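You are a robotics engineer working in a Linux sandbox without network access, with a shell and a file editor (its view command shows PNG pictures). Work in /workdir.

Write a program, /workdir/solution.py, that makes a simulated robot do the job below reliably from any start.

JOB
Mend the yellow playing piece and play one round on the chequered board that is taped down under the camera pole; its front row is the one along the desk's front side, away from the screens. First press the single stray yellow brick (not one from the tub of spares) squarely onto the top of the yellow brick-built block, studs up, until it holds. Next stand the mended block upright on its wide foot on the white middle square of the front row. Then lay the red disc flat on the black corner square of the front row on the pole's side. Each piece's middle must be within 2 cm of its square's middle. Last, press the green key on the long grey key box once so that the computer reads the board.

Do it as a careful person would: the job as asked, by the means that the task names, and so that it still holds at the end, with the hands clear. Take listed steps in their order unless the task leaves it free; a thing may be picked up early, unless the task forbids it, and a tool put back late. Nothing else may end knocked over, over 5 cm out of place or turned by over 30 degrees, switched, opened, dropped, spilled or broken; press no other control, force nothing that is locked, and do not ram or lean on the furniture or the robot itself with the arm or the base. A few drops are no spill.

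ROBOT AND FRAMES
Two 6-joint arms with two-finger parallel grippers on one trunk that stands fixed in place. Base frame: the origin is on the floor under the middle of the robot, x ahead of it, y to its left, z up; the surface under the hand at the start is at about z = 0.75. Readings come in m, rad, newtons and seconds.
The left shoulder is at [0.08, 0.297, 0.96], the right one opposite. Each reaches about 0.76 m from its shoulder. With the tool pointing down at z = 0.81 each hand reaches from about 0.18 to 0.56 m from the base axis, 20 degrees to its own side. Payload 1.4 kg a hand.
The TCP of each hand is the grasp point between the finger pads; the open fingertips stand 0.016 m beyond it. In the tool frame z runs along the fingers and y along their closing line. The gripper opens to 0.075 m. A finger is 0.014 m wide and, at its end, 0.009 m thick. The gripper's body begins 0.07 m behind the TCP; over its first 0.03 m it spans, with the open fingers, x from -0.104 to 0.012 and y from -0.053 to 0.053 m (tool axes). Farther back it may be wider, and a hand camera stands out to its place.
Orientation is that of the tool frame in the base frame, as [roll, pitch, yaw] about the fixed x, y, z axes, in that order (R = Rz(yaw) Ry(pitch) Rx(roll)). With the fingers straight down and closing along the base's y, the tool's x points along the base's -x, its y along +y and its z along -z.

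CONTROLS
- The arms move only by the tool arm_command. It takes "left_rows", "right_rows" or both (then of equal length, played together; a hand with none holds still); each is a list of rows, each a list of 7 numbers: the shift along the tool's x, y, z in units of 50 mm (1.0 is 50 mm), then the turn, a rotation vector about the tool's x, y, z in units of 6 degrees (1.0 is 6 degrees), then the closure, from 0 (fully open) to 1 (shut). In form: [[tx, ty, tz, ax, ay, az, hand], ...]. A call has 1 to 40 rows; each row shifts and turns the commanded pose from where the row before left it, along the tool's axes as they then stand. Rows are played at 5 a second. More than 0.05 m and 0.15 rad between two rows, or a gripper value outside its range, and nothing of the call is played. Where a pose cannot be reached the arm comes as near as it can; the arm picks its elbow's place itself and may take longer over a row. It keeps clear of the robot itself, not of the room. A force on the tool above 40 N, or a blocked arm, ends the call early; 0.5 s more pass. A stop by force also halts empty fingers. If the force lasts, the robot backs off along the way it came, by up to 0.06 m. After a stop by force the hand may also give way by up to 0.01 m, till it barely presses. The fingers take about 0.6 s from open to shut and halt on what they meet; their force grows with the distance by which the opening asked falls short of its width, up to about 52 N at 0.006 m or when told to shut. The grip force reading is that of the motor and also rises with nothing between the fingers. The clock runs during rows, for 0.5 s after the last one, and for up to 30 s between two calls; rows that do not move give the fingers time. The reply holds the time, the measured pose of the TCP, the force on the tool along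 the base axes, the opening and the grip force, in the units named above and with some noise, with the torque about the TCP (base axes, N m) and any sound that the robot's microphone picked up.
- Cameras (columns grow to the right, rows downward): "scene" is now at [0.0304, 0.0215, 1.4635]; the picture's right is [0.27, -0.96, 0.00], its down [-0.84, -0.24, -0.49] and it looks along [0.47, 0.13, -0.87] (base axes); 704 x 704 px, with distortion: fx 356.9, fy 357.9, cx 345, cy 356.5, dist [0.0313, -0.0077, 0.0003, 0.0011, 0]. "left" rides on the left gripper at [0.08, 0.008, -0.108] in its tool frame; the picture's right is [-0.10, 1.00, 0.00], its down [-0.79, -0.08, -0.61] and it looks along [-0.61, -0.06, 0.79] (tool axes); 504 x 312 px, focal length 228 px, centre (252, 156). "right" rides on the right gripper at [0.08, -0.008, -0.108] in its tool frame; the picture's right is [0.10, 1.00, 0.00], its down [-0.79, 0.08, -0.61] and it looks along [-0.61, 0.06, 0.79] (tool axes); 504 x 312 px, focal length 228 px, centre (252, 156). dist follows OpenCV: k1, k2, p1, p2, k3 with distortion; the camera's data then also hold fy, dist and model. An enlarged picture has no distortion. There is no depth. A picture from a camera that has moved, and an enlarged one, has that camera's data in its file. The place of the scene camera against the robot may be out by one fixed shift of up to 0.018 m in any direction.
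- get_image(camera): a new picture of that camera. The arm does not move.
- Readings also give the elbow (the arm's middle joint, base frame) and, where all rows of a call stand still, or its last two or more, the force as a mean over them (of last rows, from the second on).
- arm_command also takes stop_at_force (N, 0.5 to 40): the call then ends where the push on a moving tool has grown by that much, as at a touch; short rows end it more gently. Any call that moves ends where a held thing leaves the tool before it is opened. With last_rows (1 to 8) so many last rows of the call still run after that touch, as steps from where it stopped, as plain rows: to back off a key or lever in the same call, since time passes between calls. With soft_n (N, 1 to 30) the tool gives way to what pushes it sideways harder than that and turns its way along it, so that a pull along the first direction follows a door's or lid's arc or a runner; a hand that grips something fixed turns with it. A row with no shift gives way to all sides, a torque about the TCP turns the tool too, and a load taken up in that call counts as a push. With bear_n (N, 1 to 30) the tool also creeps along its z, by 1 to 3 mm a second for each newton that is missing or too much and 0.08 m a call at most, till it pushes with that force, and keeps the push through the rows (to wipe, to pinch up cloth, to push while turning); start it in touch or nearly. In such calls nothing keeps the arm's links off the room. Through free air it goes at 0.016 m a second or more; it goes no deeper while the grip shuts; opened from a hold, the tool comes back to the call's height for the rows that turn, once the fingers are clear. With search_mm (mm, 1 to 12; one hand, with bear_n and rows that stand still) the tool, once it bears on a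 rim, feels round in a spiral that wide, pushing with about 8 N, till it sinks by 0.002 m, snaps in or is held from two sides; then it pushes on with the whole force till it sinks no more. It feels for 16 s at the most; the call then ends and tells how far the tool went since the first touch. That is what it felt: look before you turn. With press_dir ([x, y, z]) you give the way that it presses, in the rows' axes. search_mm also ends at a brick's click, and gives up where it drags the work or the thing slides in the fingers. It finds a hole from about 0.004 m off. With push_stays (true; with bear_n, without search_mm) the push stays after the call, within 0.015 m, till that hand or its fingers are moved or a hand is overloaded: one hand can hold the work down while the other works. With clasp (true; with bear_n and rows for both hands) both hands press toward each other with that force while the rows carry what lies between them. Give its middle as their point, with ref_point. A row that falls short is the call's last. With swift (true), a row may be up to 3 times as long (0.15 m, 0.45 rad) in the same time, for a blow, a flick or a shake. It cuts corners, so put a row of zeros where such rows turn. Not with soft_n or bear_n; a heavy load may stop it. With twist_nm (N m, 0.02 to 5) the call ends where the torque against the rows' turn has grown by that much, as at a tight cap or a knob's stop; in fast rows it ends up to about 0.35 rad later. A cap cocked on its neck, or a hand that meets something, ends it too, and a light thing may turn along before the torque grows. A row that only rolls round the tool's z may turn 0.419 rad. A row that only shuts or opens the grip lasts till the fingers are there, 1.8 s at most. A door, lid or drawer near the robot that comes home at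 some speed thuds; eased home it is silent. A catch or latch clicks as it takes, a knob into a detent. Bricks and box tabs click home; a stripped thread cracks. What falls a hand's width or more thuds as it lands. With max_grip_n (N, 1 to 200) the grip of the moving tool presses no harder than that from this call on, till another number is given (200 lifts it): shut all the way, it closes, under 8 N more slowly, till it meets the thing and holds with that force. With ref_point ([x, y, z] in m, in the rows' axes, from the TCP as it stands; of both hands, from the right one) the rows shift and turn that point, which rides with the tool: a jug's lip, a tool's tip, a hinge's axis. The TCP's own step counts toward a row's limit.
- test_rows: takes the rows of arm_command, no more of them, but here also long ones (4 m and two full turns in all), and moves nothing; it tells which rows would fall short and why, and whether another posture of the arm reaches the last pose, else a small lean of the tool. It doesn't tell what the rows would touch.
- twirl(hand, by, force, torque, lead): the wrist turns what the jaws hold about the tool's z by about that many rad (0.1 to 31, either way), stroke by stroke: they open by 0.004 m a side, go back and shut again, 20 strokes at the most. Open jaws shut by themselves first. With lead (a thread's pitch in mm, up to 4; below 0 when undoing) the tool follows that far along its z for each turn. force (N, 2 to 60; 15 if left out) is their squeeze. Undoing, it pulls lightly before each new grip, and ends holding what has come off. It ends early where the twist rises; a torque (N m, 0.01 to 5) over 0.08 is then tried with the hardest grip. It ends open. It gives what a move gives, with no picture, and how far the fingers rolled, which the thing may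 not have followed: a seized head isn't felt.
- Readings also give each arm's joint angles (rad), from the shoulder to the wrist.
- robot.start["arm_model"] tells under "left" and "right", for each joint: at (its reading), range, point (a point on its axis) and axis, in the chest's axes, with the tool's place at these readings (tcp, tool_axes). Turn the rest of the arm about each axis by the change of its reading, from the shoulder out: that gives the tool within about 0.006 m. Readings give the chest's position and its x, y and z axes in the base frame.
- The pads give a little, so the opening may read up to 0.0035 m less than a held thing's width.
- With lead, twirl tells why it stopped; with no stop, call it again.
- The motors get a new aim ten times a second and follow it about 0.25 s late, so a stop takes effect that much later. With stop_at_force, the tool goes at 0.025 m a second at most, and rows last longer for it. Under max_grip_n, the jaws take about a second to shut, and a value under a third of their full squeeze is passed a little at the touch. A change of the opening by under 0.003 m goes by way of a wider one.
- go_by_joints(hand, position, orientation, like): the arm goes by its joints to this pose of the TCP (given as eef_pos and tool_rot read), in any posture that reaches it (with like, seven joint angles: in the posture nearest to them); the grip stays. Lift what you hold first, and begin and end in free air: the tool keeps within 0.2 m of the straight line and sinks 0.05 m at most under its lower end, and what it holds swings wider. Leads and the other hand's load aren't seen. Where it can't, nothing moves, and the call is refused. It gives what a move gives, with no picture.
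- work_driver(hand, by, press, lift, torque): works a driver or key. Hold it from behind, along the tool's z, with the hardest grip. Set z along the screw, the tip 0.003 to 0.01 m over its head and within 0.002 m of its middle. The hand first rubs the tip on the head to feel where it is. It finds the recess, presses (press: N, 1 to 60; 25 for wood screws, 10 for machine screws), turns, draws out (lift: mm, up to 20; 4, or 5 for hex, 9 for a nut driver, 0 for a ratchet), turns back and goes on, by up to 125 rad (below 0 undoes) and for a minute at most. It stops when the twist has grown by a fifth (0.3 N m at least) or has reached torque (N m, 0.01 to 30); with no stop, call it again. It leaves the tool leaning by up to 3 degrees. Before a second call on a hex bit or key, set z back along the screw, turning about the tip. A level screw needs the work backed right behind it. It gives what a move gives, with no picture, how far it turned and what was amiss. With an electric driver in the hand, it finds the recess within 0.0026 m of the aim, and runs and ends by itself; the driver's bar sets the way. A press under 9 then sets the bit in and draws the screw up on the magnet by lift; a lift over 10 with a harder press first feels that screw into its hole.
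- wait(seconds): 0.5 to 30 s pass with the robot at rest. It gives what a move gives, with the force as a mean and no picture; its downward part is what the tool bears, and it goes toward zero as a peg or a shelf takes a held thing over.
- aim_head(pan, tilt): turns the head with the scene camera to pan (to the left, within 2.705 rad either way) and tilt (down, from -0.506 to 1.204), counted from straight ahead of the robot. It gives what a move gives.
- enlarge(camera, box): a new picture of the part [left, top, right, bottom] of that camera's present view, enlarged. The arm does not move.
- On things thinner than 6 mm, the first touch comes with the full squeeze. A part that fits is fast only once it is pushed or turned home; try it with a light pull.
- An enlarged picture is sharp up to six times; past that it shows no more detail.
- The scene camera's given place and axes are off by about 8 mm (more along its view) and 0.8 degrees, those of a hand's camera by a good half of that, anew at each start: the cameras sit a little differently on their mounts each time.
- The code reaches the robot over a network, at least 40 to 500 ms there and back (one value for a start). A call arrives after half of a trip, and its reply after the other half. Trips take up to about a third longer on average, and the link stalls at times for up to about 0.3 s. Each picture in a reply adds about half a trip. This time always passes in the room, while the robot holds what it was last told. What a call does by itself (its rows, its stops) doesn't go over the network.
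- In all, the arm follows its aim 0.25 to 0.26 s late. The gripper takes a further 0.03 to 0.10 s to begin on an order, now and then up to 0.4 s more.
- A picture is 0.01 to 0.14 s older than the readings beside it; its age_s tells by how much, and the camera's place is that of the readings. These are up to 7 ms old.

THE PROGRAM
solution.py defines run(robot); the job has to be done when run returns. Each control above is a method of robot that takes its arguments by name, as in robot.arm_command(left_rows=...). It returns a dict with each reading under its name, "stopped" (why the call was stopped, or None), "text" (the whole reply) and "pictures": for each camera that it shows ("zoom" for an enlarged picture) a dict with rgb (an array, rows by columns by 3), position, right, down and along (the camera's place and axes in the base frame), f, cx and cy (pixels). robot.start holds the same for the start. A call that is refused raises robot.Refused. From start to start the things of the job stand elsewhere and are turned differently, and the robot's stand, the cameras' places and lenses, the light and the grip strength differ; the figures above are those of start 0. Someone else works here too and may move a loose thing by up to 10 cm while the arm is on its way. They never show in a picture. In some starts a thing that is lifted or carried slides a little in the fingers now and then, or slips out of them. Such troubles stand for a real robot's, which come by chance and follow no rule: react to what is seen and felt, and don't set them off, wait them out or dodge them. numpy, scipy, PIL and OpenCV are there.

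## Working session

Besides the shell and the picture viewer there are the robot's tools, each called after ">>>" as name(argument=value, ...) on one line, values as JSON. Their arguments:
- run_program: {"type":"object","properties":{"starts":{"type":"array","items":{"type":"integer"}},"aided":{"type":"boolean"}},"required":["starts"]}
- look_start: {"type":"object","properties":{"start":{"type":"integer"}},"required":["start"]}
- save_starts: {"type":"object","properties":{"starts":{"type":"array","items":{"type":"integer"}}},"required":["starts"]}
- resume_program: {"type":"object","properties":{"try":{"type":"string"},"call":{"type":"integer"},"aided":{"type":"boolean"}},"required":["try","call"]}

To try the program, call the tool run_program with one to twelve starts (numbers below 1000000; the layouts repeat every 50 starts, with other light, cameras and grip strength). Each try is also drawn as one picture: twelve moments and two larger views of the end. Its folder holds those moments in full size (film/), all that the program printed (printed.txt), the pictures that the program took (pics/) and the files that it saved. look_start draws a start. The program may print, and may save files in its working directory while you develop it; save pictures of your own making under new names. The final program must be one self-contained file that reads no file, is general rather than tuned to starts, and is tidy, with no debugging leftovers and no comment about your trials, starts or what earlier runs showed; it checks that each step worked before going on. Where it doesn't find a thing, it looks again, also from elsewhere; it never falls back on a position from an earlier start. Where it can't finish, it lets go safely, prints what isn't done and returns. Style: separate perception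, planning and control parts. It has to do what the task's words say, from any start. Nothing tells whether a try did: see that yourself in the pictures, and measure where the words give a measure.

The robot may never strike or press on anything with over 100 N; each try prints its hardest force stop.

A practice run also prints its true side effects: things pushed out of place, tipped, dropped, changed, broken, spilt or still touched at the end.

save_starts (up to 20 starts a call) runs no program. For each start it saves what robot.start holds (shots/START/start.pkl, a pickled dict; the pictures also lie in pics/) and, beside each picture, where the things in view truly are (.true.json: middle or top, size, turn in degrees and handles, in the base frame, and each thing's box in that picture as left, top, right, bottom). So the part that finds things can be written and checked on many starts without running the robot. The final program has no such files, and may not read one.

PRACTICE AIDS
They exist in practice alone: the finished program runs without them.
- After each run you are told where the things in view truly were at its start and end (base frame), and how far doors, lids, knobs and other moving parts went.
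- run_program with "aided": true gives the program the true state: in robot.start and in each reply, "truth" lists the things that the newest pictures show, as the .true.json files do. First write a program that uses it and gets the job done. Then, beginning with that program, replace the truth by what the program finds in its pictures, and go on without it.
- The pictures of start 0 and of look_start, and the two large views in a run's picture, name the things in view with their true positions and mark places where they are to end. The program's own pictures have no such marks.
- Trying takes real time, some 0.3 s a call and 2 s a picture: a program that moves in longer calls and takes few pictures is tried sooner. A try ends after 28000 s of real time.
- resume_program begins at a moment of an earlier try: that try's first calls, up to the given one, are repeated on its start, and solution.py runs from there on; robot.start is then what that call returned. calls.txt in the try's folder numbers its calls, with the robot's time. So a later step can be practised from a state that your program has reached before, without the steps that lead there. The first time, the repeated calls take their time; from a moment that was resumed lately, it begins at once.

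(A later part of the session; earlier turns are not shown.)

```bash
cd /workdir; cat src/e_chain.py src/f_plan.py
```

```text
# ======================================================================================
# Planning
# ======================================================================================

MOVING_JOINTS = [0, 1, 3, 4, 5, 6]
JOINT_STIFFNESS = np.array([80, 80, 80, 10, 10, 10])      # N m / rad
FINGERS_DOWN = turn(Y * np.pi)


def tool_pose(position, yaw, lean=0.0):
    """Fingers down with the hand camera behind; a lean points the fingers forward."""
    return shift(position) @ turn(Z * yaw) @ turn(-Y * lean) @ FINGERS_DOWN


class Chain:
    """The kinematics of one arm: a turret, three parallel joints and two at the wrist."""

    def __init__(self, start, side):
        model = start["arm_model"][side]
        chest = frame(np.array(start["chest axes"]).T, start["chest position"])
        self.rest = np.array(model["at"])[MOVING_JOINTS]
        self.low, self.high = np.array(model["range"])[MOVING_JOINTS].T
        self.points = apply(chest, np.array(model["point"])[MOVING_JOINTS])
        self.axes = unit(np.array(model["axis"])[MOVING_JOINTS] @ chest[:3, :3].T)
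        self.tool = chest @ frame(np.array(model["tool_axes"]).T, model["tcp"])
        self.tool[:3, :3] = Rotation.from_matrix(self.tool[:3, :3]).as_matrix()
        self.turret, shoulder, elbow, forearm_end, hand_joint, roll_joint = self.points
        wrist = hand_joint + self.axes[4] * dot(roll_joint - hand_joint, self.axes[4])
        self.wrist_in_tool = apply(inverse(self.tool), wrist)
        outward, mirror = np.cross(self.axes[1], Z), -np.sign(self.axes[0, 2])
        self.senses = np.array([mirror, 1, 1, 1, mirror, mirror])
        flat = lambda vector: dot(vector, outward) + 1j * dot(vector, Z)
        self.shoulder = flat(shoulder - self.turret)
        self.wrist_link = flat(wrist - forearm_end) / flat(mirror * self.axes[4])
        self.hinge_length = np.linalg.norm(hand_joint - wrist)
        self.upper_arm, self.forearm = abs(flat(elbow - shoulder)), abs(flat(forearm_end - elbow))
        self.zero = self.rest - self.senses * self._link_angles(self.tool)

    def forward(self, angles):
        """The tool's pose and the Jacobian."""
        axes, origin = np.eye(3), np.zeros(3)
        places, directions = np.zeros((2, 6, 3))
        for i, (point, axis) in enumerate(zip(self.points, self.axes)):
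            places[i], directions[i] = axes @ point + origin, axes @ axis
            axes = axes @ rotation(axis * (angles[i] - self.rest[i]))
            origin = places[i] - axes @ point
        pose = frame(axes, origin) @ self.tool
        return pose, np.r_[np.cross(directions, pose[:3, 3] - places).T, directions.T]

    def _wrist(self, poses):
        """The wrist's place from the turret, the axis of the parallel joints and that of the wrist's hinge."""
        wrist = poses[..., :3, :3] @ self.wrist_in_tool + poses[..., :3, 3] - self.turret
        across = unit(np.cross(Z, wrist))
        return wrist, across, unit(np.cross(poses[..., :3, 2], across))

    def housings(self, poses):
        """The middles of the two motor housings at the wrist, for each tool pose."""
        wrist, across, hinge = self._wrist(poses)
        offsets = hinge * self.hinge_length, np.cross(hinge, across) * abs(self.wrist_link)
        return np.stack([self.turret + wrist + offset for offset in offsets], -2)

    def _link_angles(self, poses):
        wrist, across, hinge = self._wrist(poses)
        outward, back, camera_side = np.cross(across, Z), -poses[..., :3, 2], poses[..., :3, 0]
        flat = lambda vector: dot(vector, outward) + 1j * dot(vector, Z)
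        reach = flat(wrist) - self.wrist_link * flat(hinge) - self.shoulder
        cosine = (abs(reach) ** 2 - self.upper_arm ** 2 - self.forearm ** 2) / (2 * self.upper_arm * self.forearm)
        bend = np.arccos(np.clip(cosine, -1, 1))
        upper = np.angle(reach) + np.angle(self.upper_arm + self.forearm * np.exp(1j * bend))
        return np.stack([-np.arctan2(outward[..., 1], outward[..., 0]), -upper, bend,
                         upper - bend - np.angle(flat(hinge)), -np.arcsin(np.clip(dot(back, across), -1, 1)),
                         np.arctan2(dot(camera_side, np.cross(hinge, back)), -dot(camera_side, hinge))], -1)

    def solve(self, poses):
        """Joint angles for any number of tool poses; out of reach, the elbow is straight."""
        return self.senses * self._link_angles(poses) + self.zero

    def within_limits(self, pose):
        """The pose itself or, where it would take a joint to its end, one close by."""
        return self.forward(np.clip(self.solve(pose), self.low + 0.06, self.high - 0.06))[0]

    def slack(self, poses):
        """How far, in radians, the most cramped joint stays from its limit or from a straight elbow."""
        angles = self.solve(poses)
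        room = np.minimum(angles - self.low, self.high - angles)
        room[..., 2] = np.minimum(room[..., 2], (angles[..., 2] - self.zero[2] - 0.2) / 2)
        return room.min(-1)


FINGERTIP = 16 * MM                            # beyond the TCP
HOUSING_RADIUS = 56 * MM                       # of the motors at the wrist, with a margin
FINGER_PLAY = 7 * MM                           # left open on each side of a piece
TIP_HEIGHTS = {BRICK: 4.5 * MM, BLOCK: 15 * MM, MENDED: 19 * MM, DISC: 0.0}
LEANS = np.arange(-10, 56, 5) * DEG
ROUGH_LEANS, ROUGH_SKEWS = np.arange(-30, 56, 10) * DEG, steps_within(14 * DEG, 14 * DEG)
AMPLE_SLACK, AMPLE_ROOM = 0.35, 14 * MM
EASY_SPOT = (0.32, 0.1)
FAIR_MERIT = 0.8                               # of a transfer that needs no piece to be moved aside first
RIGHTING_TURN = 75 * DEG                       # as far as the gripper can tip a piece; it falls the rest of the way
PLACING_TOLERANCES = {MENDED: 12 * MM, DISC: 14 * MM}
BRICK_SEAT = shift(Z * BLOCK.height)

Obstacle = namedtuple("Obstacle", "pose size")
Grasp = namedtuple("Grasp", "hold axis width cost")          # hold: the piece's pose in the tool frame
Transfer = namedtuple("Transfer", "merit piece side grasp goal")

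ROBOT_FOOT = Obstacle(shift([0, 0, 0.75]), np.array([0.33, 1.0, 0.28]))      # the arms keep out of this box


def raised(tool, height):
    """A tool pose moved up. At the robot's foot, which overhangs the desk, it backs out along the fingers."""
    backs_out = tool[0, 3] < BLIND_STRIP + 10 * MM and tool[0, 2] < 0
    return shift(height * (tool[:3, 2] / tool[2, 2] if backs_out else Z)) @ tool


def gripper_points(opening):
    """Points on the outside of the fingers, the gripper's body and the hand camera, and on its line of sight."""
    edges = [((5, 0, 15), (8, 0, -50)), ((7, 9, 12), (8, 24, -50)),
             ((-5, 0, 15), (-96, 0, -48)), ((-7, 9, 12), (-96, 20, -48))]
    finger = np.concatenate([np.linspace(*edge, 8) for edge in edges]) * MM + Y * opening / 2
    body = list(itertools.product(np.linspace(-104, 12, 6), np.linspace(-53, 53, 5), (-65, -100)))
    camera = CORNERS * [20, 28, 12] @ rotation(-Y * 38 * DEG).T + [87, 0, -117]
    sight = np.linspace([25, 0, -34], [80, 0, -108], 6)
    return np.r_[finger, finger * [1, -1, 1], np.r_[body, camera, sight] * MM]


def piece_obstacles(piece, pose):
    boxes = piece.boxes or [(piece.middle, np.r_[2 * DISC_RADIUS, 2 * DISC_RADIUS, DISC_HEIGHT])]
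    return [Obstacle(pose @ shift(middle + Z * MM), size + Z * 2 * MM) for middle, size in boxes]


def board_obstacles(board, pole):
    """The pole with its flange, and the screens behind the board."""
    return [Obstacle(board @ shift(pole), np.array([0.022, 0.022, 1.0])),
            Obstacle(board @ shift(pole), np.array([0.045, 0.045, 0.05])),
            Obstacle(board @ shift([0.21, 0, 0]), np.array([0.2, 0.8, 1.0]))]


def key_box_obstacle(keys):
    return Obstacle(keys @ shift([0.076, 0, -0.02]), np.array([0.2, 0.08, 0.04]))


def clearance(chain, tools, points, obstacles):
    """For each tool pose, the least distance of the tool's points and the wrist from the obstacles,
    and of the points behind the fingers from the desk."""
    placed = np.concatenate([apply(tools, points), chain.housings(tools)], -2)
    radii = np.r_[np.zeros(len(points)), HOUSING_RADIUS, HOUSING_RADIUS]
    room = placed[..., np.flatnonzero(points[:, 2] < -45 * MM), 2].min(-1) - DESK_LEVEL
    for pose, size in obstacles:
        beyond = abs(apply(inverse(pose), placed)) - size / 2
        distance = np.linalg.norm(np.maximum(beyond, 0), axis=-1) + np.minimum(beyond.max(-1), 0)
        room = np.minimum(room, (distance - radii).min(-1))
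    return room


def comfort(chain, tools, opening, obstacles):
    """1 or more where the joints and the gripper have ample room, below 0 where they have none."""
    values = chain.slack(tools) / AMPLE_SLACK
    near = values > 0
    if near.any():
        room = clearance(chain, tools[near], gripper_points(opening), obstacles)
        values[near] = np.minimum(values[near], room / AMPLE_ROOM)
    return values


def grasps_of(piece, pose, rough):
    """The ways of pinching a resting piece, the tool leaning about its closing line.

    Rough ones lean far back or are a little askew, which is good enough for moving it aside.
    """
    tips = piece.bottom(pose) + (TIP_HEIGHTS[piece] if is_upright(pose) else 2 * MM)
    pinch = apply(pose, Z * max(piece.height / 2, piece.height - BRICK_SIZE[2]))
    contact = FINGERTIP - np.clip(piece.top(pose) - tips, 12 * MM, 20 * MM) / 2
    leans, skews = ROUGH_LEANS if rough else LEANS, ROUGH_SKEWS if rough and piece is not DISC else [0]
    for (axis, width), flip, lean, skew in itertools.product(piece.widths, (-1, 1), leans, skews):
        line = pose[:3, :3] @ axis
        if abs(line[2]) < 0.35:
            tool = tool_pose(pinch, heading(line) + flip * np.pi / 2 + skew, lean) @ shift(-Z * contact)
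            tool[2, 3] = tips + FINGERTIP * np.cos(lean) + 3 * MM * abs(np.sin(lean))
            yield Grasp(inverse(tool) @ pose, axis, width, 0.2 * abs(lean) + abs(skew))


def plan_transfer(chains, piece, pose, grasps, goals, costs, obstacles, goal_obstacles, tried):
    """The arm, the grasp and the goal with which a piece is moved most comfortably, or None.

    Of two that are about as good, it is the one less like the transfers that were tried before.
    """
    transfers = []
    for grasp in grasps:
        opening, to_tool = grasp.width + 2 * FINGER_PLAY, inverse(grasp.hold)
        for side, chain in chains.items():
            pick = comfort(chain, (pose @ to_tool)[None], opening, obstacles)[0]
            if pick > 0:
                place = comfort(chain, goals @ to_tool, opening - 4 * MM, goal_obstacles)
                merits = np.minimum(np.minimum(pick, place), 1) + 0.1 * (np.tanh(pick) + np.tanh(place))
                repeats = sum(old.side == side and old.grasp.hold[1, :3] @ grasp.hold[1, :3] > 0.8 for old in tried)
                merits = np.where(place > 0, merits - costs - grasp.cost - 0.1 * min(repeats, 3), -np.inf)
                if place.max() > 0:
                    transfers.append(Transfer(merits.max(), piece, side, grasp, goals[merits.argmax()]))
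    return max(transfers, key=lambda transfer: transfer.merit, default=None)


def goals_on_block(block):
    """The brick's two poses on top of the block."""
    return np.array([block @ BRICK_SEAT @ turn(Z * yaw) for yaw in (0, np.pi)]), 0.0


def goals_on_square(square, offsets):
    """Poses near a square's middle, and costs that grow with the distance from the first offset."""
    options = list(itertools.product(offsets, np.arange(0, 360, 15) * DEG))
    goals = np.array([square @ shift(offset) @ turn(Z * yaw) for offset, yaw in options])
    return goals, np.array([np.linalg.norm(offset - offsets[0]) / (80 * MM) for offset, _ in options])


def righted(pose):
    """A piece's attitude after it has been tipped towards upright."""
    axis = unit(np.cross(pose[:3, 2], Z)) if pose[2, 2] > -0.9 else pose[:3, 0]
    return turn(axis * RIGHTING_TURN) @ frame(pose[:3, :3])


def goals_on_desk(piece, attitude, spots):
    """Poses on free spots, and costs that favour the spots easiest to work at."""
    options = list(itertools.product(spots, np.arange(0, 360, 30) * DEG))
    goals = np.array([piece.resting(turn(Z * yaw) @ attitude, spot) for spot, yaw in options])
    return goals, np.array([3 * level_distance(spot, EASY_SPOT) for spot, _ in options])


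class Layout:
    """Where the things on the desk are, and the transfers that can be planned among them."""

    def __init__(self, chains):
        self.chains = chains
        self.board = self.pole = self.keys = None
        self.pieces, self.tried = {}, defaultdict(list)

    def after(self, transfer):
        """The layout that a transfer would leave."""
        layout = copy.copy(self)
        layout.pieces = {**self.pieces, transfer.piece: transfer.goal}
        return layout

    def displace(self, step):
        self.board, self.keys = step @ self.board, step @ self.keys
        self.pieces = {piece: step @ pose for piece, pose in self.pieces.items()}

    def obstacles(self, *left_out):
        fixed = [] if self.pole is None else board_obstacles(self.board, self.pole)
        if self.keys is not None and KEYS not in left_out:
            fixed.append(key_box_obstacle(self.keys))
        loose = [box for piece, pose in self.pieces.items() if piece not in left_out
                 for box in piece_obstacles(piece, pose)]
        return [ROBOT_FOOT, *fixed, *loose]

    def looks_of(self, piece):
        """A piece as a camera sees it, together with one of the same colour that lies close by."""
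        for other, pose in self.pieces.items():
            offset = inverse(self.pieces[piece]) @ pose
            if other is not piece and other.colour == piece.colour and np.linalg.norm(offset[:3, 3]) < 50 * MM:
                return piece.beside(other, offset)
        return piece

    def square(self, piece):
        """The middle of the square in the front row on which a piece belongs."""
        column = np.sign(self.pole[1]) if piece is DISC else 0
        return self.board @ shift([-SQUARE[0], column * SQUARE[1], 0])

    def is_placed(self, piece):
        pose = self.pieces.get(piece)
        return (pose is not None and is_upright(pose) and
                level_distance(pose[:3, 3], self.square(piece)[:3, 3]) < PLACING_TOLERANCES[piece])

    def free_spots(self, piece):
        """Spots in front of the board that are well away from the other pieces."""
        spots = apply(self.board, list(itertools.product(np.linspace(-0.32, -0.2, 5), np.arange(-0.3, 0.16, 0.05),
                                                         [DESK_LEVEL - BOARD_LEVEL])))
        others = [pose[:3, 3] for other, pose in self.pieces.items() if other is not piece]
        return [spot for spot in spots if all(level_distance(spot, other) > 0.1 for other in others)]

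    def level_pose(self, piece):
        """The pose of a piece without the slant that the edge of the mat may give it."""
        pose = self.pieces[piece]
        return turned_about(pose, -piece.slant(pose), apply(pose, piece.middle))

    def must_be_moved(self, piece, is_pressed_on):
        """Whether a piece has fallen over or lies on another, or may lack the level ground to be pressed on."""
        pose = self.pieces[piece]
        is_unsteady = is_pressed_on and gap_to_mat(apply(pose, piece.corners), self.board) < 2 * MM
        return not is_upright(pose) or piece.bottom(pose) > DESK_LEVEL + 10 * MM or is_unsteady

    def transfer(self, piece, goals, costs, *landing_on, rough=False):
        pose = self.level_pose(piece)
        return plan_transfer(self.chains, piece, pose, grasps_of(piece, pose, rough), goals, costs,
                             self.obstacles(piece), self.obstacles(piece, *landing_on), self.tried[piece])

    def to_goal(self, piece):
        """The transfer of a piece to where it belongs: the brick on the block, the others on their squares."""
        if piece is BRICK and MENDED in self.pieces:
            return self.off_the_stack()
        if piece is BRICK:
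            return self.transfer(BRICK, *goals_on_block(self.pieces[BLOCK]), BLOCK)
        apart = np.sign(self.pole[1]) * Y * (1 if piece is DISC else -1)
        offsets = np.array([3 * apart, 3 * apart - 6 * X, 6 * apart]) * MM
        return self.transfer(piece, *goals_on_square(self.square(piece), offsets))

    def off_the_stack(self):
        """The transfer to a free spot of a brick that is on the block already but may be loose."""
        brick = self.pieces[MENDED] @ BRICK_SEAT
        goals, costs = goals_on_desk(BRICK, frame(brick[:3, :3]), self.free_spots(BRICK))
        return plan_transfer(self.chains, BRICK, brick, grasps_of(BRICK, brick, False), goals, costs / 10,
                             self.obstacles(MENDED), self.obstacles(), self.tried[BRICK])

    def to_free_spot(self, piece):
        """The transfer that moves a piece aside. One that has fallen over is tipped up on the way if it can be."""
        pose, spots = self.level_pose(piece), self.free_spots(piece)
        attitudes = [frame(pose[:3, :3])] if is_upright(pose) else [righted(pose), frame(pose[:3, :3])]
        transfers = (self.transfer(piece, *goals_on_desk(piece, attitude, spots), rough=True) for attitude in attitudes)
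        return next(filter(None, transfers), None)

    def next_transfer(self, piece):
        """The transfer of a piece to its goal or one that has to prepare for it, and whether it is the former."""
        involved = [other for other in (BRICK, BLOCK, MENDED) if other in self.pieces] if piece is BRICK else [piece]
        for other in involved:
            if self.must_be_moved(other, is_pressed_on=other is not piece):
                return self.to_free_spot(other), False
        merit = lambda transfer: -1 if transfer is None else min(transfer.merit, 1)
        direct = self.to_goal(piece)
        if merit(direct) < FAIR_MERIT:
            moves = [move for move in map(self.to_free_spot, involved) if move is not None]
            prospects = [merit(self.after(move).to_goal(piece)) + 0.1 * merit(move) for move in moves]
            if moves and (direct is None or max(prospects) > merit(direct) + 0.3):
                return moves[np.argmax(prospects)], False
        return direct, True


def plan_key_press(chains, cap, obstacles):
    """The arm and the tool pose that put the shut fingertips on a key's cap."""
    options = list(itertools.product(np.arange(0, 360, 10) * DEG, LEANS[LEANS >= 0]))
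    tools = np.array([tool_pose(cap, yaw, lean) @ shift([-3 * MM * bool(lean), 0, -FINGERTIP])
                      for yaw, lean in options])
    plans = []
    for side, chain in chains.items():
        values = comfort(chain, tools, 0, obstacles)
        merits = np.minimum(values, 1) + 0.1 * np.tanh(values) - 0.2 * np.array(options)[:, 1]
        merits -= 0.05 * abs(chain.solve(tools)[:, -1])
        plans.append((merits.max(), side, tools[merits.argmax()]))
    return max(plans, key=lambda plan: plan[0])


def straight_way(start, goal, step):
    """Poses on the line to a goal, a row apart."""
    way = difference(goal, start)
    count = int(np.ceil(max(np.linalg.norm(way[:3]) / step, np.linalg.norm(way[3:]) / 0.1, 1)))
    return [displaced(start, way * (i + 1) / count) for i in range(count)]


def plan_route(chain, start, goal, points, obstacles):
    """Waypoints to a goal. They follow the joints, raised or drawn in as far as the obstacles ask."""
    shares = np.linspace(0, 1, int(abs(chain.solve(goal) - chain.solve(start)).max() / 0.06) + 3)
    direct = np.array([chain.forward(chain.solve(start) * (1 - s) + chain.solve(goal) * s)[0] for s in shares])
    direct[[0, -1]] = start, goal
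    inward = unit((chain.turret - direct[:, :3, 3]) * [1, 1, 0]) * np.sqrt(np.sin(np.pi * shares).clip(0))[:, None]
    routes = []
    for lift, pull in sorted(itertools.product((0, 0.02, 0.05, 0.08), (0, 0.04, 0.08)), key=sum):
        route = direct.copy()
        heights = np.maximum([start[2, 3], goal[2, 3]], min(start[2, 3], goal[2, 3]) + lift)
        route[:, 2, 3] = np.interp(shares, [0, 1], heights)
        route[:, :3, 3] += inward * pull
        routes.append(route)
    room = lambda poses: np.array([clearance(chain, poses, points, obstacles).min(), 0.1 * chain.slack(poses).min()])
    wanted = np.minimum([25 * MM, 3 * MM], room(direct[[0, -1]]) - 2 * MM)
    return [*max([*routes, direct], key=lambda route: np.minimum(room(route), wanted).sum()), goal]
```

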